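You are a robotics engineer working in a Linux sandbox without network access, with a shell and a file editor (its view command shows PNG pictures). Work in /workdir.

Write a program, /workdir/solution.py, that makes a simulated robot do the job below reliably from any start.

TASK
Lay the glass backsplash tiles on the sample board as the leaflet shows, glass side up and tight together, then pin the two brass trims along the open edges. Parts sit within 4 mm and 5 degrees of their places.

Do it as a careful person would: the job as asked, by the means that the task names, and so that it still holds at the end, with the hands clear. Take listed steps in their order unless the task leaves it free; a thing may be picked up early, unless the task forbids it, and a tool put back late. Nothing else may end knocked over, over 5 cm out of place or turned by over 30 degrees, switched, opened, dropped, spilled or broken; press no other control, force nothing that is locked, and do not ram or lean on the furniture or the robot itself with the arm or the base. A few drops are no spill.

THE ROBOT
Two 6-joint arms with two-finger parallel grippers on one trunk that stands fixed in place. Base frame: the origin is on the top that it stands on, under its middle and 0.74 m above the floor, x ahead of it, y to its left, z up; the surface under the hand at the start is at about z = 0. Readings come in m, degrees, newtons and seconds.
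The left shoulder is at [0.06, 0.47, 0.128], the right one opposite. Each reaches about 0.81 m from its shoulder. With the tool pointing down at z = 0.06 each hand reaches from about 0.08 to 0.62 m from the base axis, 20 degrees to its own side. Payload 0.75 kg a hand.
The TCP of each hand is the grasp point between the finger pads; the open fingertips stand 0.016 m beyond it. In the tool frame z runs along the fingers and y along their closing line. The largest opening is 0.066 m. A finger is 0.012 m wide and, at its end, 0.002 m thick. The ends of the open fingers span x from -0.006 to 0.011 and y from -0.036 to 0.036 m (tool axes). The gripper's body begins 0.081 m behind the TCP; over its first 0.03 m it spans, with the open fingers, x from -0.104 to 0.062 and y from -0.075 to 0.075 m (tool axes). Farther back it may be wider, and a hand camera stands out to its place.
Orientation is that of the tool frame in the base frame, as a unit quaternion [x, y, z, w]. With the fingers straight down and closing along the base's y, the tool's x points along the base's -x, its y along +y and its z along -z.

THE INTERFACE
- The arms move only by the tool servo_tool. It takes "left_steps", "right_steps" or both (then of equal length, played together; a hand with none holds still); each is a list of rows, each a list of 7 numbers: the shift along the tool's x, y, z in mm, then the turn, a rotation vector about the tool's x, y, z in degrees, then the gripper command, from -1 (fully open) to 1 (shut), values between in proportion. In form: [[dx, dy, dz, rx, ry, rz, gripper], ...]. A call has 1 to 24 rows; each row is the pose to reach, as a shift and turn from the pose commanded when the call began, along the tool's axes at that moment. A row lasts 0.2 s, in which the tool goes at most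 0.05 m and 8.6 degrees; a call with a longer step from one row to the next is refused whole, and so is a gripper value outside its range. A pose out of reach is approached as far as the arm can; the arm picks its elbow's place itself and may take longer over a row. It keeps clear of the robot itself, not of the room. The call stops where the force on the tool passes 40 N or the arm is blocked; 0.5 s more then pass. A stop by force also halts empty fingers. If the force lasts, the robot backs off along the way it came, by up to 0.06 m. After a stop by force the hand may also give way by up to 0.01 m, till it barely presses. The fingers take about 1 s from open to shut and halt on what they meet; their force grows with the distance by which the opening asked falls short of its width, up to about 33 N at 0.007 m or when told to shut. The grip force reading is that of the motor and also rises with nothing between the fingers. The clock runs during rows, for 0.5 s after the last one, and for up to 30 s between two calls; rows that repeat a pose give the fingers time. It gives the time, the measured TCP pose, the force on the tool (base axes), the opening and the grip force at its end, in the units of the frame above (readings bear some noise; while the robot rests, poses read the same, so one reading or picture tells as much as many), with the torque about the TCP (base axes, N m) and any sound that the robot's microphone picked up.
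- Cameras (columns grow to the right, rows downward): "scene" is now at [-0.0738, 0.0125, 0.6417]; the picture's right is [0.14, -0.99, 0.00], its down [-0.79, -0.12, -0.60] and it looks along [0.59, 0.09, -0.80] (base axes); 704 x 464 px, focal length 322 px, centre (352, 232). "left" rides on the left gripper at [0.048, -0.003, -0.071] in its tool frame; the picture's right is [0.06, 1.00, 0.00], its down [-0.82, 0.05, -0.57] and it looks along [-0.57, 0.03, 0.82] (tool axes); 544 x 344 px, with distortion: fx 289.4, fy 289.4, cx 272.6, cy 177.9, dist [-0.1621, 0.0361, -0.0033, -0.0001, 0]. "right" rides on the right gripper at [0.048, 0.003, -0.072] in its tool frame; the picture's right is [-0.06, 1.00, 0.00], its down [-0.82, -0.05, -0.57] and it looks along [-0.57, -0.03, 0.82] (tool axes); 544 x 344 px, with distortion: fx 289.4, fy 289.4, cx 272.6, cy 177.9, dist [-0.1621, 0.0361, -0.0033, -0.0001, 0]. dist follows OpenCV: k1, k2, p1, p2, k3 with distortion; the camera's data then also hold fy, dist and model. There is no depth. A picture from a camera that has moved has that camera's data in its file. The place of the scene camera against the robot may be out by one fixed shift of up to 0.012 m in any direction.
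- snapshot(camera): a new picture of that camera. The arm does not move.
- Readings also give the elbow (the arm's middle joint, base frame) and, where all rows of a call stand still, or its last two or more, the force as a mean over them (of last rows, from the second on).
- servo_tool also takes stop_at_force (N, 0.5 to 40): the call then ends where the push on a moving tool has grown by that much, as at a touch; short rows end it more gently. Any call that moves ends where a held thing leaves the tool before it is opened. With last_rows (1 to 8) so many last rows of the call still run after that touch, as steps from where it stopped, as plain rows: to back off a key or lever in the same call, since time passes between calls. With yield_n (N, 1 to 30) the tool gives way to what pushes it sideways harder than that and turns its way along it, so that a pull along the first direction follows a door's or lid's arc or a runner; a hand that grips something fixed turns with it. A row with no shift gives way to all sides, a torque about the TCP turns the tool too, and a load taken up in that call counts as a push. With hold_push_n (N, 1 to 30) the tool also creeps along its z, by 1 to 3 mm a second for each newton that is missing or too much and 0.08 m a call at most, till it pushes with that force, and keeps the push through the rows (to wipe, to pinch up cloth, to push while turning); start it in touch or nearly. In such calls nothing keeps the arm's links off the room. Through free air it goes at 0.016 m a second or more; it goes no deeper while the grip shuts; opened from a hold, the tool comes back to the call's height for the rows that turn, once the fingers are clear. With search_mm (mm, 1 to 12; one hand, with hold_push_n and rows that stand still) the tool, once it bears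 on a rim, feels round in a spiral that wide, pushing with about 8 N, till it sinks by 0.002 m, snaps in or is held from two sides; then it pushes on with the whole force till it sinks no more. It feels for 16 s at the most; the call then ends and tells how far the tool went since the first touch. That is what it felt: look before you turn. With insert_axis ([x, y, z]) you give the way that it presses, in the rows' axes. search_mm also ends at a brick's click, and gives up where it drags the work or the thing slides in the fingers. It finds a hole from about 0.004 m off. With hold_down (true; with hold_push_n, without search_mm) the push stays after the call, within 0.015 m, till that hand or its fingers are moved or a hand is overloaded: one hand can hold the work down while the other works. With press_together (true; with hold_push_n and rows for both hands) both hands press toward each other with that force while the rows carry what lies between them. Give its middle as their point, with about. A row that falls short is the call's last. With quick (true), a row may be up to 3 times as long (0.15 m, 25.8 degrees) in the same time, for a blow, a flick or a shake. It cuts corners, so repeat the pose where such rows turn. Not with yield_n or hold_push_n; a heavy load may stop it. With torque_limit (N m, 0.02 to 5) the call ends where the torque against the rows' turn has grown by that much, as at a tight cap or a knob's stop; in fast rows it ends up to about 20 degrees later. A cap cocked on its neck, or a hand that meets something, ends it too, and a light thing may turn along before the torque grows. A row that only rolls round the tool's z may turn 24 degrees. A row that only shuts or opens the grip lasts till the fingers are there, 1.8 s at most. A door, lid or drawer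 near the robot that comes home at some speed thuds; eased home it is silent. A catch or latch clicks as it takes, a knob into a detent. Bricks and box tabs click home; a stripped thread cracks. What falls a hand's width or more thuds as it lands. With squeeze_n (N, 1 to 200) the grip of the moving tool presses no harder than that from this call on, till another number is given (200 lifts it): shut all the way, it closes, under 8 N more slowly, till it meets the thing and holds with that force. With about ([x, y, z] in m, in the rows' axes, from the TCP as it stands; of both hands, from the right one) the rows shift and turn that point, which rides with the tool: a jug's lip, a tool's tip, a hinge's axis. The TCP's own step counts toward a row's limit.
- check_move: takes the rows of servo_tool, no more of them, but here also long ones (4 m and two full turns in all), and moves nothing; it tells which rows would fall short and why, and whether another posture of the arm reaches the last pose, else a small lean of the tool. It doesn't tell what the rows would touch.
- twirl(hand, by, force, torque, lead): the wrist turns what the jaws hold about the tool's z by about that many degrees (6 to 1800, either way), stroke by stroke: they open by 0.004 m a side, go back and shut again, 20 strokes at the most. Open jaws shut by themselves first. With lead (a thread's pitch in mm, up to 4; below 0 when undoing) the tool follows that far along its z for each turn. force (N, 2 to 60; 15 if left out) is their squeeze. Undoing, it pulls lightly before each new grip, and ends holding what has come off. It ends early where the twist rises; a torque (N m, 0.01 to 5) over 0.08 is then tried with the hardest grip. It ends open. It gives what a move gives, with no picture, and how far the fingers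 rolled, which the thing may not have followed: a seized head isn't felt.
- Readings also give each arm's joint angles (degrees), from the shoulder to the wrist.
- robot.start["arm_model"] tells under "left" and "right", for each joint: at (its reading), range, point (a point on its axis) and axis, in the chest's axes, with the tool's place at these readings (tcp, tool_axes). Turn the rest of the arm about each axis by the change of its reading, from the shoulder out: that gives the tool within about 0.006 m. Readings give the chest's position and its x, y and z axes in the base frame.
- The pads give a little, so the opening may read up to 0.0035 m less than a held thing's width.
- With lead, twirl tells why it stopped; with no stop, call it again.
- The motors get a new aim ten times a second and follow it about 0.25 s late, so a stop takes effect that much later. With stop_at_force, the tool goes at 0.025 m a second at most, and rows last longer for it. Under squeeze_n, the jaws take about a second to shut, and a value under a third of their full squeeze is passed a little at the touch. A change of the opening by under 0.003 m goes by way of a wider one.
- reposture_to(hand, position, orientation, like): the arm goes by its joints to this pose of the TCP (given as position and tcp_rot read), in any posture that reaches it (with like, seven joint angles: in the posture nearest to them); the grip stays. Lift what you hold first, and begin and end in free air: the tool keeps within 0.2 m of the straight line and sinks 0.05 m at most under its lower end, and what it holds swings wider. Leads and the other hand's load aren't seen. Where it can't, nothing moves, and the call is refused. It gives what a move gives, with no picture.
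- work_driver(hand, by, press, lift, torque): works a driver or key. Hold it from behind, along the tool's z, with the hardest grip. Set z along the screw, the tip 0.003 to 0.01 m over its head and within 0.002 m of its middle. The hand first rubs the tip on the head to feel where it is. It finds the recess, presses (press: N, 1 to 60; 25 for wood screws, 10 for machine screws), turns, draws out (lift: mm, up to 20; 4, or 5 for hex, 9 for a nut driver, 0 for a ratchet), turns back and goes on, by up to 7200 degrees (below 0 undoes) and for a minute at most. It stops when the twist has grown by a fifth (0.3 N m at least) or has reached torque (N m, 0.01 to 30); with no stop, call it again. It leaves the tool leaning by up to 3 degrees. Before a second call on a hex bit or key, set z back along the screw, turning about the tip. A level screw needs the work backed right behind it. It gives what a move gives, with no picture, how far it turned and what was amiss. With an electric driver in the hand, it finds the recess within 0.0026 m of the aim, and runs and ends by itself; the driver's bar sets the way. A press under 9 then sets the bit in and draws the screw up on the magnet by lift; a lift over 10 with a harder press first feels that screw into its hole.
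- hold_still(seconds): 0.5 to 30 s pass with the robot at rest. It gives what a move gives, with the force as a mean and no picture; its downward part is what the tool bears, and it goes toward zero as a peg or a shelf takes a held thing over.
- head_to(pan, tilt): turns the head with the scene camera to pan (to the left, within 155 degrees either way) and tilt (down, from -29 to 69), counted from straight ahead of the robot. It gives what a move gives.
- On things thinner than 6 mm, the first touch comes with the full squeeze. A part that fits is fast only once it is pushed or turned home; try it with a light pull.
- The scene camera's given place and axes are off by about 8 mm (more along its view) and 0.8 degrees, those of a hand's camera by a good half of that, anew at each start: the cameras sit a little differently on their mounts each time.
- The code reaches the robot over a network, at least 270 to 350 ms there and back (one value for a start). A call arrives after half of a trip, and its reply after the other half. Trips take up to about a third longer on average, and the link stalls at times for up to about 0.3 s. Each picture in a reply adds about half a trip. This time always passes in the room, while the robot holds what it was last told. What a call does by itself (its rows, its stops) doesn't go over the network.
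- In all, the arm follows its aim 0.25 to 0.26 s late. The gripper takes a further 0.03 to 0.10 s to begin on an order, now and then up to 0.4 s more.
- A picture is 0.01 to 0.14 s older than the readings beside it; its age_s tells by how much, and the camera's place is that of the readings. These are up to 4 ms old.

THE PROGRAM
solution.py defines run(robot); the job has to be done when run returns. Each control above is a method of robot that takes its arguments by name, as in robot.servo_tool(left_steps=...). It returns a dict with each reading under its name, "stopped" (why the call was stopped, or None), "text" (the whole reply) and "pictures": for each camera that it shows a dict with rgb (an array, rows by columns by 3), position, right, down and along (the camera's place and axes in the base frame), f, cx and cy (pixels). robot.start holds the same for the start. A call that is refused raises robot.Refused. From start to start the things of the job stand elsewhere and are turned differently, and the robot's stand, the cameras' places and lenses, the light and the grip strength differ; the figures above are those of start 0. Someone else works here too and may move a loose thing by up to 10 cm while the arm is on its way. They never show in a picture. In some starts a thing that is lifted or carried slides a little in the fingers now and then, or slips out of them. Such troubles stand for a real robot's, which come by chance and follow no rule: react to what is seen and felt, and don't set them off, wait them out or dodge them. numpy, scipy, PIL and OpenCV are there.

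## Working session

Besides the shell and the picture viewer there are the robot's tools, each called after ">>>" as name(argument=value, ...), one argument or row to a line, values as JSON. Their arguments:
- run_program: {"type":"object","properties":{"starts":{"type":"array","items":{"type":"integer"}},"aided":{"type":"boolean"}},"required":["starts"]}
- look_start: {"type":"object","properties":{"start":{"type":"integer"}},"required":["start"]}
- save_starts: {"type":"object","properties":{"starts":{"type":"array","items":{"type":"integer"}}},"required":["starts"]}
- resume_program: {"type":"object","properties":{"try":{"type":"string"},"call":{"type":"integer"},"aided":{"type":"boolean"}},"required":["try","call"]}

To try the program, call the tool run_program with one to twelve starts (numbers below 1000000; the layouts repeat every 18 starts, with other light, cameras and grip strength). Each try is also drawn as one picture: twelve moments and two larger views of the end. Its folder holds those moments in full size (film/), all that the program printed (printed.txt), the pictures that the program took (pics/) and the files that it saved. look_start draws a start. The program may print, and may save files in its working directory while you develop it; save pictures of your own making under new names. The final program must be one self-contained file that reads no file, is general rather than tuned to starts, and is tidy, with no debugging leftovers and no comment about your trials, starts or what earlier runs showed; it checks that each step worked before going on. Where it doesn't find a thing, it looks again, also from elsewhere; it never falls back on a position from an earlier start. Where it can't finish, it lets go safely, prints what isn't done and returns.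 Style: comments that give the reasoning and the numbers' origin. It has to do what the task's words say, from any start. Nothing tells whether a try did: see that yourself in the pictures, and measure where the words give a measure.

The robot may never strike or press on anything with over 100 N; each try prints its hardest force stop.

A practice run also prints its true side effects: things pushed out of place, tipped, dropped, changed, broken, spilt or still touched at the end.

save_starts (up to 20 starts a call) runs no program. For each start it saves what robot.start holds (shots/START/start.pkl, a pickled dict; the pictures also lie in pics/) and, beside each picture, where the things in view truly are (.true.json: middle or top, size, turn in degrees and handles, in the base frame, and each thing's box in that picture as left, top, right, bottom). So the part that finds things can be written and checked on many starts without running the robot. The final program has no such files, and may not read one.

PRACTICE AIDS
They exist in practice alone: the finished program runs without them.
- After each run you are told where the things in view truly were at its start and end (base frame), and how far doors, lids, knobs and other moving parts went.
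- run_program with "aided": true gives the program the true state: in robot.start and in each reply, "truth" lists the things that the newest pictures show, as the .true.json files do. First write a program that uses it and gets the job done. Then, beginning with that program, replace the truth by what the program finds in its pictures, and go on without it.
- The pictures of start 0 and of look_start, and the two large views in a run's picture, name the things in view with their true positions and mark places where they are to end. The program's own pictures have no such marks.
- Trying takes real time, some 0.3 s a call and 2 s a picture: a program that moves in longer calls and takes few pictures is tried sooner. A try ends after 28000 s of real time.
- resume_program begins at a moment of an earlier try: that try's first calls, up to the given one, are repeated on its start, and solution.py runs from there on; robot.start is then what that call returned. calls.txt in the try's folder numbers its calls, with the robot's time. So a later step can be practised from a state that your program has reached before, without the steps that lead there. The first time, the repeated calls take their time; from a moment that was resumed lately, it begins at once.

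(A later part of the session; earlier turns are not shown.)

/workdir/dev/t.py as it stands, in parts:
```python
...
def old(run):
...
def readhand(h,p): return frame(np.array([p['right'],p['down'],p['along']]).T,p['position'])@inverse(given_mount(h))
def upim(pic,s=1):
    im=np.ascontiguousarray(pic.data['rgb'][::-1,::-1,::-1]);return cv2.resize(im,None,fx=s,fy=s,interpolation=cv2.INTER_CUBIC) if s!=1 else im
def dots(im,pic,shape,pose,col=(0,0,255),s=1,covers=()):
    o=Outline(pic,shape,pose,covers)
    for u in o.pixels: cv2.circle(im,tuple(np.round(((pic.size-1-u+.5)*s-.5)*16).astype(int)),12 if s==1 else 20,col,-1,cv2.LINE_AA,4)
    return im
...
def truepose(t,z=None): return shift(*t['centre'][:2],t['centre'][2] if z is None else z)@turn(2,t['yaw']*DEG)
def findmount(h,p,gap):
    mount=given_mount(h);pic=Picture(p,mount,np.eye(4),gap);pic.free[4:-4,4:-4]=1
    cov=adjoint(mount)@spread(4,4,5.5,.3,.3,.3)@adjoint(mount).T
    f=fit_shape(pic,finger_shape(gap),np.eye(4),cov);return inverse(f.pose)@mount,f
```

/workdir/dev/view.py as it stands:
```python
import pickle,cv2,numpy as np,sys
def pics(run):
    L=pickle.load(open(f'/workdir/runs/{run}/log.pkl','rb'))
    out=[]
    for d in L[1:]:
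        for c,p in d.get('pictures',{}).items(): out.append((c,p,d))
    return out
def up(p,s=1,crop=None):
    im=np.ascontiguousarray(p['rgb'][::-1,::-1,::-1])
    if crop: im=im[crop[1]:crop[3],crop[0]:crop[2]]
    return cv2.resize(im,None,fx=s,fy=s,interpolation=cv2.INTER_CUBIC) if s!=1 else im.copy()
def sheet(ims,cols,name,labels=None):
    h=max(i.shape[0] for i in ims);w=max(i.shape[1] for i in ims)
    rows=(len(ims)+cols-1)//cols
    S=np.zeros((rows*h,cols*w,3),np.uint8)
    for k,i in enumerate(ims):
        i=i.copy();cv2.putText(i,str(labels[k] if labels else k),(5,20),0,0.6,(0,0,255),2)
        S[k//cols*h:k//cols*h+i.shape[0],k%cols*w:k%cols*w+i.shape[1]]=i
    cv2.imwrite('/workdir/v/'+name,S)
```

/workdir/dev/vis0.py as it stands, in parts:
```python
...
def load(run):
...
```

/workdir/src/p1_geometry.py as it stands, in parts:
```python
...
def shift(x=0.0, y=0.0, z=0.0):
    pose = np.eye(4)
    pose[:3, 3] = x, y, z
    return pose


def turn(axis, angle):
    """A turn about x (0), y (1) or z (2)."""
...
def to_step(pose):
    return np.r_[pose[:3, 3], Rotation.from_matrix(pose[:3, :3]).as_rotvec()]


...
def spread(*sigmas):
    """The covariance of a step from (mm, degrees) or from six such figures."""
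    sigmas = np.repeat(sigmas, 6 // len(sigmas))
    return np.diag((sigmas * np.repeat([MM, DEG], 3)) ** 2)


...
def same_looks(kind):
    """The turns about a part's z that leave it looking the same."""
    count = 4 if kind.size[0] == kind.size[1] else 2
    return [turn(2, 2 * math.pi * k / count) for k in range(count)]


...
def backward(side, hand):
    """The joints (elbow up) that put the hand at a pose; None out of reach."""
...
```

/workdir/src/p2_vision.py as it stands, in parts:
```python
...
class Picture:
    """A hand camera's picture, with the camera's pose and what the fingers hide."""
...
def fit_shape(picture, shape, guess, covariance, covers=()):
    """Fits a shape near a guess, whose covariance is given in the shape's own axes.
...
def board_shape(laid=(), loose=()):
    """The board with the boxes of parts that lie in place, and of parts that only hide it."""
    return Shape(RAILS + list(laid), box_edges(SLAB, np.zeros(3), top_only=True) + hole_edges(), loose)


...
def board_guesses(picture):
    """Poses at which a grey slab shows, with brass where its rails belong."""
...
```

View /workdir/start0/pics/000_scene.png

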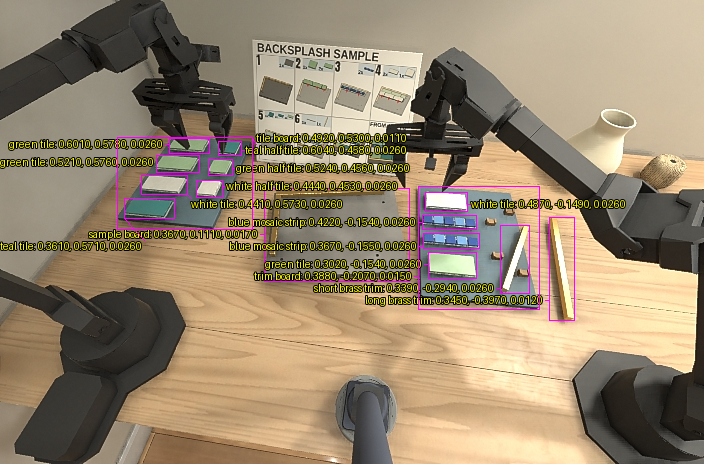

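```bash
cd /workdir && cat dev/explib.py dev/e2.py dev/kin0.py; ls shots/0 shots/0/pics; cat shots/0/pics/000_scene.true.json | head -c 5000; ls runs runs/004_start3 | head -40
```

```text
import numpy as np, pickle, time, os, math
from scipy.spatial.transform import Rotation as Rot
def T(R,p):
    M=np.eye(4);M[:3,:3]=R;M[:3,3]=p;return M
def inv(M):
    return T(M[:3,:3].T,-M[:3,:3].T@M[:3,3])
def down(yaw=0,lean=0):
    "yaw: heading of camera view (deg); lean: fingers lean forward (deg)"
    return Rot.from_euler('z',yaw,degrees=True).as_matrix()@Rot.from_euler('y',-lean,degrees=True).as_matrix()@np.diag([-1.,1,-1])
class Ex:
    def __init__(s,robot):
        s.r=robot;s.last=robot.start;s.log=[];s.grip={'left':-1,'right':-1}
        s.cmd={h:s.meas(h) for h in('left','right')}
        s.rec('start',robot.start)
    def rec(s,tag,r):
        s.last=r;d=dict(r);d['tag']=tag
        if hasattr(s,'cmd'): d['cmd']={k:v.copy() for k,v in s.cmd.items()}
        s.log.append(d)
    def meas(s,h):
        return T(Rot.from_quat(s.last[h+'_tcp_rot']).as_matrix(),np.array(s.last[h+'_position']))
    def goto(s,h,M,grip=None,step=0.04,hold=0,tag='goto',quiet=False,**kw):
        if grip is not None:s.grip[h]=grip
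        while True:
            D=inv(s.cmd[h])@M
            rv=Rot.from_matrix(D[:3,:3]).as_rotvec(degrees=True)
            n=max(1,int(math.ceil(max(np.linalg.norm(D[:3,3])/step,np.linalg.norm(rv)/8))))
            m=min(n,24-hold)
            rows=[[*(D[:3,3]*1000*i/n),*(rv*i/n),s.grip[h]] for i in range(1,m+1)]
            rows+=[rows[-1]]*hold
            rows=[[float(x) for x in r] for r in rows]
            t=time.time()
            r=s.r.servo_tool(**{h+'_steps':rows},**kw)
            s.cmd[h]=s.cmd[h]@T(Rot.from_rotvec(rows[-1][3:6],degrees=True).as_matrix(),np.array(rows[-1][:3])/1000)
            s.rec(tag,r)
            if m==n or r['stopped']:break
        E=s.meas(h)
        if not quiet: print(tag,h,'t',r['time_s'],'err mm',np.round((E[:3,3]-s.cmd[h][:3,3])*1000,1),'deg',np.round(Rot.from_matrix(E[:3,:3]@s.cmd[h][:3,:3].T).as_rotvec(degrees=True),2),'F',r[h+'_contact_force'],'gap',r[h+'_finger_gap'],r[h+'_finger_force'],r['stopped'] or '',list(r['pictures']) or '')
        return r
    def snap(s,c,tag='snap'):
        r=s.r.snapshot(camera=c);s.rec(tag,r);return r
    def save(s,name='log.pkl'):
        pickle.dump(s.log,open(name,'wb'))
def run(robot):
    e=Ex(robot)
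    rng=np.random.default_rng(int(robot.start['left_position'][0]*1e4))
    th={t['name']:t for t in robot.start['truth']}
    b=np.array(th['sample board']['centre'])
    def jmove(h,M,**k):
        q0=ik(h,e.cmd[h]);q1=ik(h,M)
        n=int(np.ceil(np.abs(q1-q0).max()/0.8))
        for i in range(1,n+1): e.goto(h,fk(h,q0+(q1-q0)*i/n),quiet=True,**k)
    def park(h):
        jmove(h,T(down(0,0),[0.3,-0.47*SIDE[h],0.22]))
    try:
        park('right');park('left')
        for h in('left','right'):
            e.snap(h,'park')
            n=0
            while n<16:
                sh=shoulder(h)
                tgt=b+np.r_[rng.uniform(-.1,.08,2),0]
                if n>=11: tgt=np.array([rng.uniform(.22,.42),-SIDE[h]*rng.uniform(.2,.45),0])
                head=np.degrees(math.atan2(tgt[1]-sh[1],tgt[0]-sh[0]))
                R=down(head+rng.uniform(-100,100),rng.uniform(-15,25))
                z=rng.uniform(0.085,0.22)
                d=R@[-.3,0,.95]; p=tgt-d*z/(-d[2]);p[2]=z
                M=T(R,p)
                if not okq(ik(h,M)) or p[0]>b[0]+0.09 or p[0]<0.17: continue
                n+=1
                up=e.cmd[h].copy();up[2,3]=max(up[2,3],0.13)
                if okq(ik(h,up)): e.goto(h,up,quiet=True)
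                jmove(h,M,grip=-1 if n%4 else rng.uniform(-1,1));e.snap(h,'view')
                for k in range(3):
                    M=e.cmd[h]@T(Rot.from_rotvec(rng.normal(0,1.0,3),degrees=True).as_matrix(),rng.normal(0,0.005,3))
                    e.goto(h,M,quiet=True,hold=int(rng.integers(0,3)),tag='small')
                if n%2: e.snap(h,'view2')
            up=e.cmd[h].copy();up[2,3]=max(up[2,3],0.15)
            if okq(ik(h,up)): e.goto(h,up,quiet=True)
            park(h)
    finally:
        e.save()
SIDE={'left':-1,'right':1}
def Rz(a):
    c,s=math.cos(a),math.sin(a);return np.array([[c,-s,0],[s,c,0],[0,0,1.]])
def Ry(a):
    c,s=math.cos(a),math.sin(a);return np.array([[c,0,s],[0,1,0],[-s,0,c]])
def shoulder(h): return np.array([0.06,-0.47*SIDE[h],0.1281])
LT=0.1997
def fk(h,q,jac=False):
    A=Rz(q[0]);B=A@Ry(q[1]+q[2]);C=B@Rz(q[3]);D=C@Ry(q[4]);R=D@Rz(q[5])
    s=shoulder(h);e=s+A@Ry(q[1])@[0.06,0,0.3];w=e+0.3*B[:,2];p=w+LT*R[:,2]
    if not jac:return T(R,p)
    ax=[A[:,2],A[:,1],A[:,1],B[:,2],C[:,1],R[:,2]];pt=[s,s,e,w,w,w]
    return T(R,p),np.array([np.r_[np.cross(a,p-o),a] for a,o in zip(ax,pt)]).T
def ik(h,M):
    R=M[:3,:3];w=M[:3,3]-LT*R[:,2]-shoulder(h)
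    a=math.atan2(w[1],w[0]);r=math.hypot(w[0],w[1]);d=math.hypot(r,w[2]);u=math.hypot(.06,.3);off=math.atan2(.06,.3)
    c=(d*d-u*u-.09)/(2*u*.3)
    if abs(c)>1:return None
    b=math.acos(c)
    q2=math.atan2(r,w[2])-math.atan2(.3*math.sin(b),u+.3*math.cos(b))-off;q3=b+off
    W=(Rz(a)@Ry(q2+q3)).T@R
    return np.array([a,q2,q3,math.atan2(W[1,2],W[0,2]),math.acos(np.clip(W[2,2],-1,1)),math.atan2(W[2,1],-W[2,0])])
def qread(h,r):
    q=np.radians(r[h+'_joint angles']);s=SIDE[h]
    return np.array([s*q[0],q[1],q[3],s*q[4],q[5],s*q[6]])
def okq(q):
    return q is not None and np.all(np.degrees(q)>[-170,-95,30,-170,15,-165]) and np.all(np.degrees(q)<[170,64,165,170,120,165])
shots/0:
pics
start.pkl

shots/0/pics:
000_left.json
000_left.png
000_left.true.json
000_right.json
000_right.png
000_right.true.json
000_scene.json
000_scene.png
000_scene.true.json
{"time_s": 0.0, "things": [{"name": "sample board", "centre": [0.367, 0.111, 0.017], "size": [0.31, 0.245, 0.034], "yaw": -79.0, "tilt": 0, "foot_top_z": [0.0, 0.034], "box": [264, 188, 409, 281]}, {"name": "green tile", "centre": [0.601, 0.578, 0.026], "size": [0.1, 0.05, 0.008], "yaw": -88.0, "tilt": 0, "foot_top_z": [0.022, 0.03], "box": [169, 138, 209, 153]}, {"name": "green tile", "centre": [0.521, 0.576, 0.026], "size": [0.1, 0.05, 0.008], "yaw": -88.0, "tilt": 0, "foot_top_z": [0.022, 0.03], "box": [156, 155, 199, 172]}, {"name": "green half tile", "centre": [0.524, 0.456, 0.026], "size": [0.05, 0.05, 0.008], "yaw": -88.0, "tilt": 0, "foot_top_z": [0.022, 0.03], "box": [208, 159, 232, 175]}, {"name": "blue mosaic strip", "centre": [0.367, -0.155, 0.026], "size": [0.125, 0.025, 0.008], "yaw": -88.0, "tilt": 0, "foot_top_z": [0.022, 0.03], "box": [423, 233, 479, 248]}, {"name": "blue mosaic strip", "centre": [0.422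, -0.154, 0.026], "size": [0.125, 0.025, 0.008], "yaw": -88.0, "tilt": 0, "foot_top_z": [0.022, 0.03], "box": [422, 215, 476, 229]}, {"name": "white half tile", "centre": [0.444, 0.453, 0.026], "size": [0.05, 0.05, 0.008], "yaw": -88.0, "tilt": 0, "foot_top_z": [0.022, 0.03], "box": [196, 180, 222, 197]}, {"name": "white tile", "centre": [0.487, -0.149, 0.026], "size": [0.1, 0.05, 0.008], "yaw": -88.0, "tilt": 0, "foot_top_z": [0.022, 0.03], "box": [425, 192, 467, 211]}, {"name": "white tile", "centre": [0.441, 0.573, 0.026], "size": [0.1, 0.05, 0.008], "yaw": -88.0, "tilt": 0, "foot_top_z": [0.022, 0.03], "box": [141, 175, 187, 194]}, {"name": "green tile", "centre": [0.302, -0.154, 0.026], "size": [0.1, 0.05, 0.008], "yaw": -88.0, "tilt": 0, "foot_top_z": [0.022, 0.03], "box": [428, 252, 476, 278]}, {"name": "teal tile", "centre": [0.361, 0.571, 0.026], "size": [0.1, 0.05, 0.008], "yaw": -88.0, "tilt": 0, "foot_top_z": [0.022, 0.03], "box": [124, 198, 174, 218]}, {"name": "teal half tile", "centre": [0.604, 0.458, 0.026], "size": [0.05, 0.05, 0.008], "yaw": -88.0, "tilt": 0, "foot_top_z": [0.022, 0.03], "box": [218, 141, 241, 155]}, {"name": "short brass trim", "centre": [0.339, -0.294, 0.026], "size": [0.187, 0.012, 0.023], "yaw": -23.0, "tilt": 0, "foot_top_z": [0.014, 0.037], "box": [500, 225, 529, 293]}, {"name": "long brass trim", "centre": [0.345, -0.397, 0.012], "size": [0.262, 0.012, 0.023], "yaw": 174.0, "tilt": 0, "foot_top_z": [0.0, 0.023], "box": [549, 217, 574, 320]}, {"name": "trim board", "centre": [0.388, -0.207, 0.015], "size": [0.24, 0.32, 0.029], "yaw": -88.0, "tilt": 0, "foot_top_z": [0.0, 0.029], "box": [418, 186, 539, 309]}, {"name": "tile board", "centre": [0.492, 0.53, 0.011], "size": [0.24, 0.32, 0.022], "yaw": -88.0, "tilt": 0, "foot_top_z": [0.0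, 0.022], "box": [117, 137, 252, 229]}]}runs:
002_start1
003_start0
004_start13
004_start2
004_start3
005_start3

runs/004_start3:
calls.txt
film
film.png
log.pkl
pics
printed.txt
solution.py
```

```bash
cd /workdir && cat > dev/lay.py <<'EOF'
import json,glob
def things(s):
    out=[]
    for f in sorted(glob.glob(f'/workdir/shots/{s}/pics/*.true.json')):
        for t in json.load(open(f))['things']:
            if not any(o['name']==t['name'] and o['centre']==t['centre'] for o in out): out.append(t)
    return out
if __name__=='__main__':
    for s in range(18):
        th=things(s);L=[]
        for n,k in (('sample board','B'),('tile board','TL'),('trim board','TR'),('long brass trim','LT'),('short brass trim','ST')):
            for t in th:
                if t['name']==n: L.append(f"{k}({t['centre'][0]*1000:.0f},{t['centre'][1]*1000:.0f},{t['centre'][2]*1000:.0f};{t['yaw']:.0f}"+(f";t{t['tilt']}" if t['tilt'] else '')+")")
        print(s,len(th),' '.join(L))
EOF
python3 dev/lay.py; cat runs/004_start3/calls.txt | head -20
```

```text
0 16 B(367,111,17;-79) TL(492,530,11;-88) TR(388,-207,15;-88) LT(345,-397,12;174) ST(339,-294,26;-23)
1 13 B(313,116,17;-94) TL(356,502,11;-77) TR(285,-192,15;-92) LT(226,-336,12;-179) ST(283,-242,28;-2)
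2 16 B(386,12,17;-91) TL(417,388,11;-79) TR(348,-311,15;-95) LT(339,-410,28;-5)
3 16 B(315,76,17;-166) TL(347,394,11;-93) TR(384,-258,15;-96) LT(333,-417,12;-2;t180) ST(271,-303,21;162;t4)
4 16 B(302,61,17;-98) TL(363,465,11;-81) TR(239,-251,15;-91) LT(237,-351,28;-1) ST(238,-435,12;-19)
5 16 B(350,96,17;-86) TL(386,497,11;-100) TR(315,-266,15;-95) LT(156,-139,12;76) ST(310,-316,28;-5)
6 16 B(379,70,17;-6) TL(379,440,11;-100) TR(346,-290,15;-89) LT(385,-459,19;145;t4) ST(347,-340,28;1)
7 16 B(305,76,17;9) TL(435,420,11;-93) TR(338,-240,15;-88) LT(280,-405,19;-29;t4) ST(352,-311,26;-178)
8 16 B(330,-65,17;-90) TL(319,320,11;-105) TR(338,-381,15;-92) LT(268,-514,19;25;t4) ST(336,-431,28;-2)
9 16 B(344,1,17;175) TL(328,304,11;-79) TR(309,-294,15;-89) LT(340,-448,12;6;t180) ST(310,-344,28;1)
10 14 B(409,51,17;-86) TL(425,444,11;-88) TR(370,-255,15;-90) LT(195,-130,12;74) ST(302,-393,12;-5)
11 16 B(322,55,17;-85) TL(368,432,11;-79) TR(372,-274,15;-92) LT(311,-433,19;-30;t4) ST(371,-324,28;-2)
12 15 B(302,107,17;-4) TL(353,400,11;-85) TR(335,-262,15;-93) LT(375,-435,19;-144;t4) ST(332,-312,28;-3)
13 15 B(288,45,17;88) TL(337,435,11;-96) TR(321,-281,15;-81) LT(336,-380,28;9) ST(342,-461,12;153)
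14 16 B(251,63,17;-166) TL(441,414,11;-92) TR(332,-262,15;-78) LT(353,-360,28;12) ST(343,-311,28;12)
15 16 B(371,106,17;90) TR(389,-242,15;-94) LT(408,-414,14;-160;t3) ST(386,-291,28;-4)
16 16 B(347,159,17;-86) TL(322,491,11;-99) LT(170,-29,12;-86) ST(242,-255,20;29;t6)
17 16 B(310,61,17;-16) TL(432,445,11;-95) TR(359,-288,15;-99) LT(384,-443,19;-154;t4) ST(351,-337,28;-9)
1 1.9 s servo_tool
2 3.8 s servo_tool
3 5.7 s servo_tool
4 7.4 s servo_tool
5 7.8 s snapshot
6 9.1 s servo_tool
7 11.3 s servo_tool
8 13.7 s servo_tool
9 14.1 s snapshot
10 15.5 s servo_tool
11 17.0 s servo_tool
12 18.4 s servo_tool
13 18.8 s snapshot
14 20.1 s servo_tool
15 21.7 s servo_tool
16 22.1 s snapshot
17 23.8 s servo_tool
18 25.2 s servo_tool
19 26.5 s servo_tool
20 27.6 s servo_tool
```

```bash
cd /workdir && cat > dev/tb1.py <<'EOF'
exec(open('/workdir/dev/t.py').read())
run=sys.argv[1];D=old(run);mounts={}
for d in D:
    h=d['h']
    if h not in mounts: mounts[h]=findmount(h,d['p'],d['r'][h+'_finger_gap'])[0]
ims=[];labs=[]
for k,d in enumerate(D[::3]):
    h=d['h'];t0=time.process_time()
    pic=Picture(d['p'],mounts[h],readhand(h,d['p']),d['r'][h+'_finger_gap']);t1=time.process_time()
    G=board_guesses(pic);t2=time.process_time()
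    fits=[fit_shape(pic,board_shape(),g,spread(12,12,15,4,4,5)) for g in G];t3=time.process_time()
    f=max(fits,key=lambda f:f.support*min(f.seen,900))
    b=d['th']['sample board']
    print(k,h,'t %.2f %.2f %.2f'%(t1-t0,t2-t1,t3-t2),[(round(x.support,2),round(x.seen)) for x in fits],to_step(f.pose)*U,b['centre'],b['yaw']+90)
    ims.append(dots(upim(pic),pic,board_shape(),f.pose));labs.append('%d %.2f'%(k,f.support))
sheet(ims[:16],4,'a.png',labs)
EOF
export OMP_NUM_THREADS=1; python3 dev/tb1.py 004_start3
```

```text
0 right t 0.09 0.40 0.37 [(0.96, 823), (0.96, 822), (0.73, 649), (0.97, 823)] [ 314.63   62.15   13.76   -3.45   -1.44 -166.1 ] [0.315, 0.076, 0.017] -76.0
1 left t 0.11 0.45 0.37 [(0.98, 924), (0.98, 924), (0.98, 918), (0.98, 918)] [ 324.8    81.65   14.02    5.97    3.66 -167.51] [0.315, 0.076, 0.017] -76.0
2 left t 0.07 0.42 0.38 [(0.95, 969), (0.94, 970), (0.9, 970), (0.9, 970)] [ 329.5    85.25   13.82    6.11    4.36 -166.25] [0.315, 0.076, 0.017] -76.0
3 left t 0.08 0.45 0.29 [(0.87, 1067), (0.87, 1067), (0.5, 837), (0.87, 1067)] [ 326.22   82.8    10.66    5.91    4.65 -166.28] [0.315, 0.076, 0.017] -76.0
4 left t 0.07 0.48 0.41 [(0.99, 1022), (0.99, 1022), (0.99, 1022), (0.99, 1022)] [ 323.4    86.38    7.25    4.63    4.81 -167.3 ] [0.315, 0.076, 0.017] -76.0
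5 left t 0.07 0.47 0.44 [(0.74, 825), (0.73, 824), (0.81, 818), (0.84, 796)] [ 332.84   71.25   12.32    7.82    2.25 -166.71] [0.315, 0.076, 0.017] -76.0
6 left t 0.07 0.41 0.35 [(0.95, 751), (0.93, 741), (0.4, 974), (0.44, 840)] [ 325.7    75.11   21.48    5.35    3.63 -167.9 ] [0.315, 0.076, 0.017] -76.0
7 left t 0.08 0.41 0.32 [(0.15, 1264), (0.83, 665), (0.17, 821), (0.6, 559)] [ 300.08  113.82    5.4    -1.09    9.16 -167.78] [0.315, 0.076, 0.017] -76.0
8 left t 0.07 0.37 0.29 [(0.99, 814), (0.99, 814), (0.99, 814), (0.99, 814)] [ 319.07   89.64   -0.04    3.8     5.6  -167.23] [0.315, 0.076, 0.017] -76.0
9 right t 0.06 0.31 0.21 [(0.55, 545), (0.35, 625), (0.44, 567), (0.55, 452)] [ 315.49 -160.78   -7.51    5.47   10.91   79.97] [0.315, 0.076, 0.017] -76.0
10 right t 0.06 0.35 0.26 [(0.83, 825), (0.39, 1129), (0.69, 861), (0.74, 815)] [ 321.41   62.78   14.51   -1.81   -3.2  -167.06] [0.315, 0.076, 0.017] -76.0
11 right t 0.06 0.34 0.31 [(0.93, 1205), (0.95, 1208), (0.95, 1208), (0.93, 1205)] [ 316.22   60.97    9.4    -2.66   -2.91 -166.59] [0.315, 0.076, 0.017] -76.0
12 right t 0.06 0.33 0.31 [(0.77, 1530), (0.77, 1530), (0.78, 1537), (0.77, 1530)] [ 313.72   66.11   17.32   -2.76   -1.51 -165.96] [0.315, 0.076, 0.017] -76.0
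13 right t 0.06 0.32 0.30 [(0.82, 1078), (0.83, 1078), (0.84, 1077), (0.82, 1078)] [ 312.94   66.14   10.17   -2.9    -1.87 -166.03] [0.315, 0.076, 0.017] -76.0
14 right t 0.06 0.33 0.32 [(0.89, 1420), (0.88, 1420), (0.88, 1420), (0.87, 1420)] [ 318.45   63.63    7.53   -2.34   -2.88 -166.54] [0.315, 0.076, 0.017] -76.0
15 right t 0.06 0.33 0.27 [(0.19, 1045), (0.25, 970), (0.16, 1042), (0.19, 961)] [ 335.02 -297.88    7.03    9.98   -1.67   82.95] [0.315, 0.076, 0.017] -76.0
16 right t 0.06 0.32 0.26 [(0.24, 732), (0.32, 804), (0.17, 1064), (0.32, 738)] [ 312.67 -268.51    2.67    3.62    5.34   84.34] [0.315, 0.076, 0.017] -76.0
17 right t 0.06 0.33 0.27 [(0.27, 1065), (0.32, 763), (0.29, 645), (0.18, 687)] [ 402.6  -263.35   -2.72    6.43   -2.8    88.15] [0.315, 0.076, 0.017] -76.0
```

View /workdir/v/a.png

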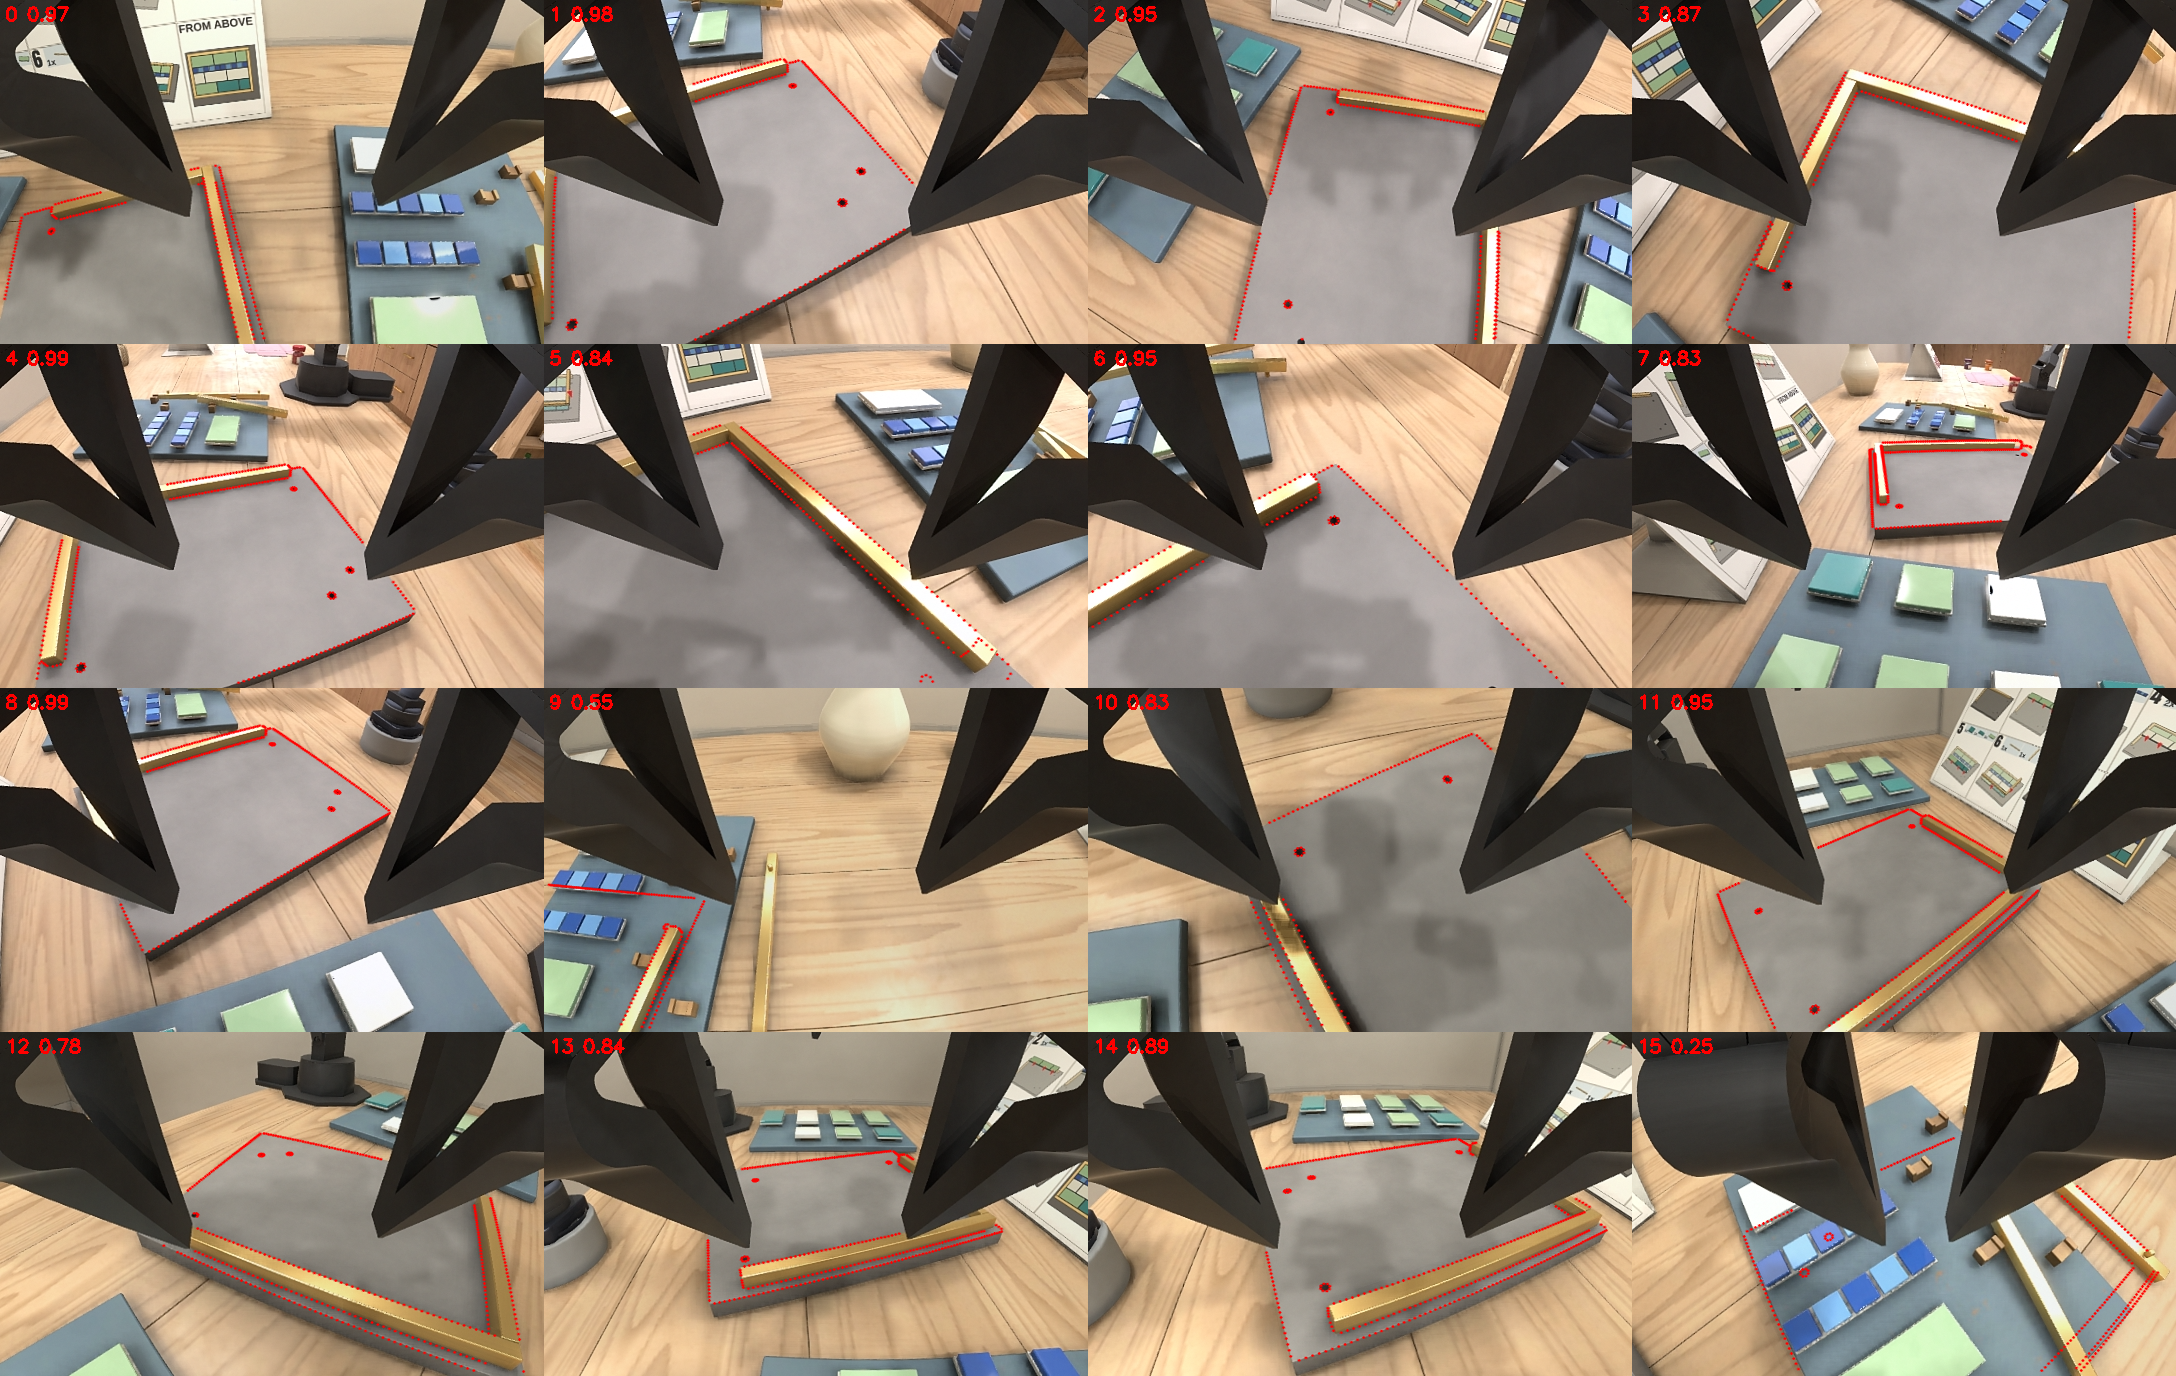

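```bash
cd /workdir && cat > dev/feas.py <<'EOF'
exec(open('/workdir/dev/t.py').read())
from lay import things
def places():
    out=[];y=CORNER[1]
    for row in ROWS:
        x=CORNER[0]
        for k in row:
            out.append((k,shift(x+k.size[0]/2,y-k.size[1]/2,0.004)));x+=k.size[0]
        y-=row[0].size[1]
    return out
def ok(side,H):
    for dz in (0,0.05):
        q=backward(side,shift(z=dz)@H)
        if q is None or np.any(q<JOINT_LOW) or np.any(q>JOINT_HIGH): return False
    return True
for s in range(18):
    th=things(s);b=[t for t in th if t['name']=='sample board'][0]
    B=shift(*b['centre'][:2],0.02)@turn(2,b['yaw']*DEG)
    line=[]
    for k,P in places():
        res=[]
        for t in th:
            if t['name']!=k.name: continue
            S=truepose(t);best=None
            for lean in sorted(range(-25,46,5),key=abs):
                G=turn(1,-lean*DEG)@POINTING_DOWN
                for side in SIDES:
                    if any(ok(side,S@a@G) for a in same_looks(k)) and any(ok(side,B@P@a@G) for a in same_looks(k)): best=side[0]+str(lean);break
                if best:break
            res.append(best or ('L' if t['centre'][1]>0 else 'R')+'--')
        line.append('/'.join(res))
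    print(s,b['yaw'],' | '.join(line))
EOF
python3 dev/feas.py
```

```text
0 -79.0 l0/l0/l30 | l0/l0/l30 | l-5 | l40/R-- | r30/r30 | l0 | r40/l0 | r-15/l0 | l0/l0/l30 | l0 | l0
1 -94.0 l0/l0 | l0/l0 | l0 |  |  | l0 | l0 | l0 | l0/l0 |  | l0
2 -91.0 l0/l0/r45 | l-20/l-20/r-15 | l40 | r30/r30 | r0/r0 | l0 | r-15/l0 | r0/l-15 | l0/l0/r-20 | l0 | l-15
3 -166.0 l0/l0/r-15 | l0/l0/r0 | l0 | r-20/r-20 | r0/r0 | l0 | r-20/l0 | r0/l0 | l0/l0/l45 | l0 | l0
4 -98.0 l0/l0/l30 | l0/l0/r-10 | l-10 | r-25 | r0 | l0 | r-15/l0 | r0/l0 | l0/l0/r-25 | l0 | l0
5 -86.0 l0/l0/l40 | l0/l0/r35 | l-5 | R--/R-- | r-15/r-15 | l0 | r30/l0 | r-5/l0 | l0/l0/r35 | l0 | l0
6 -6.0 l0/l0/R-- | l0/l0/R-- | l0 | R--/R-- | R--/R-- | l0 | r35/l0 | R--/l0 | l0/l0/r0 | l0 | l-15
7 9.0 l0/l35 | l0/l35 | l0 | r-15/r-15 | l40/R-- | l0 | r-5/l0 | r30/l0 | l0/r0 | l0 | l0
8 -90.0 l0/l0/r-10 | l-25/l-25/r0 | L-- | r0 | r0 |  | r0/l0 | r0/l-25 | l0/l0/r0 | l-5 | l-25
9 175.0 l45/l45/r0 | l-20/l-20/r0 | l0 | r0/r0 | r0/r0 | l-20 | r0/l0 | r0/l0 | l0/l0/r35 | l0 | l0
10 -86.0 l0/l40 | l-10/l40 | l35 | R--/R-- | r-15/r-15 | l0 | r30 | r-5 | l0/r35 |  | l-10
11 -85.0 l0/l45 | l0/r-15 | l-10 | r35/r35 | r0/r0 | l0 | r-15/l0 | r0/l0 | l0/r-20 | l0 | l0
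12 -4.0 l0/l0 | l0/l0 | l0 | R--/R-- | R--/R-- | l0 | R--/l0 | R--/l0 | l0/l0 |  | l0
13 88.0 l0/l0 | l0/l0 | l0 | r0/r0 | r-10/r-10 | l-5 | r0/l0 | r-15/l0 | l-5/l-5 |  | l0
14 -166.0 l0/l0/r0 | l0/l0/r0 | l0 | r-5/r-5 | r0/r0 | l0 | r-5/l0 | r0/l0 | l0/l0/l40 | l0 | l0
15 90.0 l0/l0/r0 | l0/l0/r-20 | l0 | r0/r0 | r35/r35 | l0 | r-15/l0 | r45/l0 | l0/l0/r-10 | l0 | l0
16 -86.0 l0/l0/l-20 | l0/l0/l-20 | l0 | l40/R-- | r35/r35 | l0 | R--/l0 | r-20/l0 | l0/l0/l-20 | l0 | l0
17 -16.0 l0/l0/R-- | l0/l0/R-- | l0 | R--/R-- | R--/R-- | l0 | R--/l0 | r40/l0 | l0/l0/r0 | l0 | l-5
```

```bash
cd /workdir && grep -l -i leaflet -r shots runs start0 pics 2>/dev/null | head; python3 - <<'EOF'
import json,glob
for s in range(18):
    for f in sorted(glob.glob(f'/workdir/shots/{s}/pics/*.true.json')):
        for t in json.load(open(f))['things']:
            if not any(k in t['name'] for k in('tile','trim','strip','sample')): print(s,t)
EOF
ls pics; cat dev/an3.py dev/an7.py
```

```text
shots/8/pics/000_scene.true.json
shots/8/pics/000_right.true.json
shots/8/pics/000_left.true.json
shots/2/pics/000_scene.true.json
shots/2/pics/000_right.true.json
shots/2/pics/000_left.true.json
shots/11/pics/000_scene.true.json
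shots/11/pics/000_right.true.json
shots/11/pics/000_left.true.json
shots/13/pics/000_scene.true.json
1 {'name': 'round vase', 'centre': [0.6, -0.51, 0.095], 'size': [0.138, 0.136, 0.19], 'yaw': 110.0, 'tilt': 0, 'foot_top_z': [0.0, 0.19]}
1 {'name': 'leaflet', 'centre': [0.584, 0.095, 0.133], 'size': [0.42, 0.193, 0.265], 'yaw': -84.0, 'tilt': 0, 'foot_top_z': [0.0, 0.265], 'box': [-11, 96, 194, 361]}
1 {'name': 'round vase', 'centre': [0.6, -0.51, 0.095], 'size': [0.138, 0.136, 0.19], 'yaw': 110.0, 'tilt': 0, 'foot_top_z': [0.0, 0.19], 'box': [184, 190, 315, 373]}
1 {'name': 'leaflet', 'centre': [0.584, 0.095, 0.133], 'size': [0.42, 0.193, 0.265], 'yaw': -84.0, 'tilt': 0, 'foot_top_z': [0.0, 0.265]}
1 {'name': 'round vase', 'centre': [0.6, -0.51, 0.095], 'size': [0.138, 0.136, 0.19], 'yaw': 110.0, 'tilt': 0, 'foot_top_z': [0.0, 0.19], 'box': [669, 110, 690, 124]}
1 {'name': 'leaflet', 'centre': [0.584, 0.095, 0.133], 'size': [0.42, 0.193, 0.265], 'yaw': -84.0, 'tilt': 0, 'foot_top_z': [0.0, 0.265], 'box': [620, 77, 673, 126]}
2 {'name': 'leaflet', 'centre': [0.652, 0.001, 0.133], 'size': [0.42, 0.193, 0.265], 'yaw': -94.0, 'tilt': 0, 'foot_top_z': [0.0, 0.265], 'box': [36, 187, 252, 373]}
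2 {'name': 'leaflet', 'centre': [0.652, 0.001, 0.133], 'size': [0.42, 0.193, 0.265], 'yaw': -94.0, 'tilt': 0, 'foot_top_z': [0.0, 0.265], 'box': [170, 206, 518, 370]}
2 {'name': 'leaflet', 'centre': [0.652, 0.001, 0.133], 'size': [0.42, 0.193, 0.265], 'yaw': -94.0, 'tilt': 0, 'foot_top_z': [0.0, 0.265], 'box': [127, 95, 184, 137]}
4 {'name': 'leaflet', 'centre': [0.574, 0.092, 0.133], 'size': [0.42, 0.193, 0.265], 'yaw': -90.0, 'tilt': 0, 'foot_top_z': [0.0, 0.265], 'box': [18, 166, 352, 371]}
4 {'name': 'leaflet', 'centre': [0.574, 0.092, 0.133], 'size': [0.42, 0.193, 0.265], 'yaw': -90.0, 'tilt': 0, 'foot_top_z': [0.0, 0.265], 'box': [264, 139, 557, 373]}
4 {'name': 'leaflet', 'centre': [0.574, 0.092, 0.133], 'size': [0.42, 0.193, 0.265], 'yaw': -90.0, 'tilt': 0, 'foot_top_z': [0.0, 0.265], 'box': [242, 51, 293, 92]}
7 {'name': 'leaflet', 'centre': [0.653, 0.038, 0.133], 'size': [0.42, 0.193, 0.265], 'yaw': -97.0, 'tilt': 0, 'foot_top_z': [0.0, 0.265], 'box': [2, 187, 297, 373]}
7 {'name': 'leaflet', 'centre': [0.653, 0.038, 0.133], 'size': [0.42, 0.193, 0.265], 'yaw': -97.0, 'tilt': 0, 'foot_top_z': [0.0, 0.265], 'box': [200, 208, 554, 371]}
7 {'name': 'leaflet', 'centre': [0.653, 0.038, 0.133], 'size': [0.42, 0.193, 0.265], 'yaw': -97.0, 'tilt': 0, 'foot_top_z': [0.0, 0.265], 'box': [215, 41, 265, 86]}
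8 {'name': 'leaflet', 'centre': [0.62, -0.04, 0.133], 'size': [0.42, 0.193, 0.265], 'yaw': -90.0, 'tilt': 0, 'foot_top_z': [0.0, 0.265], 'box': [15, 192, 363, 370]}
8 {'name': 'round vase', 'centre': [0.6, -0.66, 0.095], 'size': [0.138, 0.136, 0.19], 'yaw': 110.0, 'tilt': 0, 'foot_top_z': [0.0, 0.19]}
8 {'name': 'leaflet', 'centre': [0.62, -0.04, 0.133], 'size': [0.42, 0.193, 0.265], 'yaw': -90.0, 'tilt': 0, 'foot_top_z': [0.0, 0.265], 'box': [302, 140, 557, 373]}
8 {'name': 'round vase', 'centre': [0.6, -0.66, 0.095], 'size': [0.138, 0.136, 0.19], 'yaw': 110.0, 'tilt': 0, 'foot_top_z': [0.0, 0.19], 'box': [-12, 170, 34, 287]}
8 {'name': 'leaflet', 'centre': [0.62, -0.04, 0.133], 'size': [0.42, 0.193, 0.265], 'yaw': -90.0, 'tilt': 0, 'foot_top_z': [0.0, 0.265], 'box': [132, 198, 197, 239]}
8 {'name': 'round vase', 'centre': [0.6, -0.66, 0.095], 'size': [0.138, 0.136, 0.19], 'yaw': 110.0, 'tilt': 0, 'foot_top_z': [0.0, 0.19], 'box': [232, 201, 248, 222]}
10 {'name': 'leaflet', 'centre': [0.672, 0.045, 0.133], 'size': [0.42, 0.193, 0.265], 'yaw': -89.0, 'tilt': 0, 'foot_top_z': [0.0, 0.265], 'box': [88, 210, 378, 369]}
10 {'name': 'leaflet', 'centre': [0.672, 0.045, 0.133], 'size': [0.42, 0.193, 0.265], 'yaw': -89.0, 'tilt': 0, 'foot_top_z': [0.0, 0.265], 'box': [270, 232, 530, 373]}
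10 {'name': 'leaflet', 'centre': [0.672, 0.045, 0.133], 'size': [0.42, 0.193, 0.265], 'yaw': -89.0, 'tilt': 0, 'foot_top_z': [0.0, 0.265], 'box': [365, 83, 407, 123]}
11 {'name': 'leaflet', 'centre': [0.666, 0.012, 0.133], 'size': [0.42, 0.193, 0.265], 'yaw': -87.0, 'tilt': 0, 'foot_top_z': [0.0, 0.265], 'box': [-7, 203, 276, 373]}
11 {'name': 'leaflet', 'centre': [0.666, 0.012, 0.133], 'size': [0.42, 0.193, 0.265], 'yaw': -87.0, 'tilt': 0, 'foot_top_z': [0.0, 0.265], 'box': [209, 210, 546, 372]}
11 {'name': 'leaflet', 'centre': [0.666, 0.012, 0.133], 'size': [0.42, 0.193, 0.265], 'yaw': -87.0, 'tilt': 0, 'foot_top_z': [0.0, 0.265], 'box': [474, 98, 516, 139]}
12 {'name': 'leaflet', 'centre': [0.668, 0.071, 0.133], 'size': [0.42, 0.193, 0.265], 'yaw': -91.0, 'tilt': 0, 'foot_top_z': [0.0, 0.265], 'box': [-11, 206, 287, 373]}
12 {'name': 'leaflet', 'centre': [0.668, 0.071, 0.133], 'size': [0.42, 0.193, 0.265], 'yaw': -91.0, 'tilt': 0, 'foot_top_z': [0.0, 0.265], 'box': [195, 220, 526, 371]}
12 {'name': 'leaflet', 'centre': [0.668, 0.071, 0.133], 'size': [0.42, 0.193, 0.265], 'yaw': -91.0, 'tilt': 0, 'foot_top_z': [0.0, 0.265], 'box': [302, 83, 353, 125]}
13 {'name': 'leaflet', 'centre': [0.623, 0.043, 0.133], 'size': [0.42, 0.193, 0.265], 'yaw': -93.0, 'tilt': 0, 'foot_top_z': [0.0, 0.265], 'box': [-12, 172, 319, 372]}
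13 {'name': 'leaflet', 'centre': [0.623, 0.043, 0.133], 'size': [0.42, 0.193, 0.265], 'yaw': -93.0, 'tilt': 0, 'foot_top_z': [0.0, 0.265], 'box': [215, 192, 557, 372]}
13 {'name': 'leaflet', 'centre': [0.623, 0.043, 0.133], 'size': [0.42, 0.193, 0.265], 'yaw': -93.0, 'tilt': 0, 'foot_top_z': [0.0, 0.265], 'box': [333, 75, 377, 117]}
15 {'name': 'leaflet', 'centre': [0.67, 0.11, 0.133], 'size': [0.42, 0.193, 0.265], 'yaw': -90.0, 'tilt': 0, 'foot_top_z': [0.0, 0.265], 'box': [71, 200, 339, 372]}
15 {'name': 'leaflet', 'centre': [0.67, 0.11, 0.133], 'size': [0.42, 0.193, 0.265], 'yaw': -90.0, 'tilt': 0, 'foot_top_z': [0.0, 0.265], 'box': [247, 212, 556, 373]}
15 {'name': 'leaflet', 'centre': [0.67, 0.11, 0.133], 'size': [0.42, 0.193, 0.265], 'yaw': -90.0, 'tilt': 0, 'foot_top_z': [0.0, 0.265], 'box': [121, 195, 193, 248]}
16 {'name': 'round vase', 'centre': [0.65, -0.46, 0.095], 'size': [0.138, 0.136, 0.19], 'yaw': 110.0, 'tilt': 0, 'foot_top_z': [0.0, 0.19]}
16 {'name': 'round vase', 'centre': [0.65, -0.46, 0.095], 'size': [0.138, 0.136, 0.19], 'yaw': 110.0, 'tilt': 0, 'foot_top_z': [0.0, 0.19], 'box': [244, 175, 342, 318]}
16 {'name': 'round vase', 'centre': [0.65, -0.46, 0.095], 'size': [0.138, 0.136, 0.19], 'yaw': 110.0, 'tilt': 0, 'foot_top_z': [0.0, 0.19], 'box': [239, 179, 255, 202]}
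exec(open('/workdir/dev/vis0.py').read())
for run in ['005_start3','004_start3','004_start13','004_start2','003_start0']:
  S=load(run)
  for h in SIDE:
    Ms=[inv(toolpose(h,d['r']))@campose(d['p']) for d in S if d['h']==h]
    M0=Ms[0];dv=np.array([log6(inv(M0)@M) for M in Ms])
    print(run,h,M0[:3,3]*1000,'sd',dv.std(0)*[1e3,1e3,1e3,57,57,57],'mean',dv.mean(0)*[1e3,1e3,1e3,57,57,57], 'max',np.abs(dv).max(0)*[1e3,1e3,1e3,57,57,57])
print(set((d['p']['f'],d['p']['fy'],d['p']['cx'],d['p']['cy'],tuple(d['p']['dist'])) for d in starts()))
exec(open('/workdir/dev/vis0.py').read())
S=starts();ims=[]
for d in S[:24]:
    p=d['p'];m=cv2.dilate(fingermask(p,truemount(d['s'],d['h']),.066),np.ones((9,9),np.uint8))==0
    C=campose(p);yy,xx=np.mgrid[:344,:544];r=unproj(p,np.c_[xx.ravel(),yy.ravel()])@C[:3,:3].T;P=(C[:3,3]-r*(C[2,3]/r[:,2:])).reshape(344,544,3)
    m&=(P[...,0]<.55)&(np.abs(P[...,1])<.6)
    f=cv2.GaussianBlur(p['rgb'].astype(np.float32),(0,0),1)+5
    a=np.log(f[...,0]/f[...,1])[m];b=np.log(f[...,2]/f[...,1])[m];col=p['rgb'][m]
    u=np.clip(((a+.9)*200).astype(int),0,279);v=np.clip(((.7-b)*200).astype(int),0,339)
    H=np.zeros((340,280));np.add.at(H,(v,u),1);K=np.zeros((340,280,3));np.add.at(K,(v,u),col[:,::-1])
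    im=(K/np.maximum(H,1)[...,None]*np.clip(np.log1p(H)/2.5,0,1)[...,None]).astype(np.uint8)
    for t in np.arange(-.8,.71,.2):
        im[:,min(279,int((t+.9)*200))]=np.maximum(im[:,min(279,int((t+.9)*200))],90 if abs(t)<.01 else 35);im[int((.7-t)*200)]=np.maximum(im[int((.7-t)*200)],90 if abs(t)<.01 else 35)
    ims.append(im)
sheet(ims,6,'a.png',['%d%s'%(d['s'],d['h'][0]) for d in S])
```

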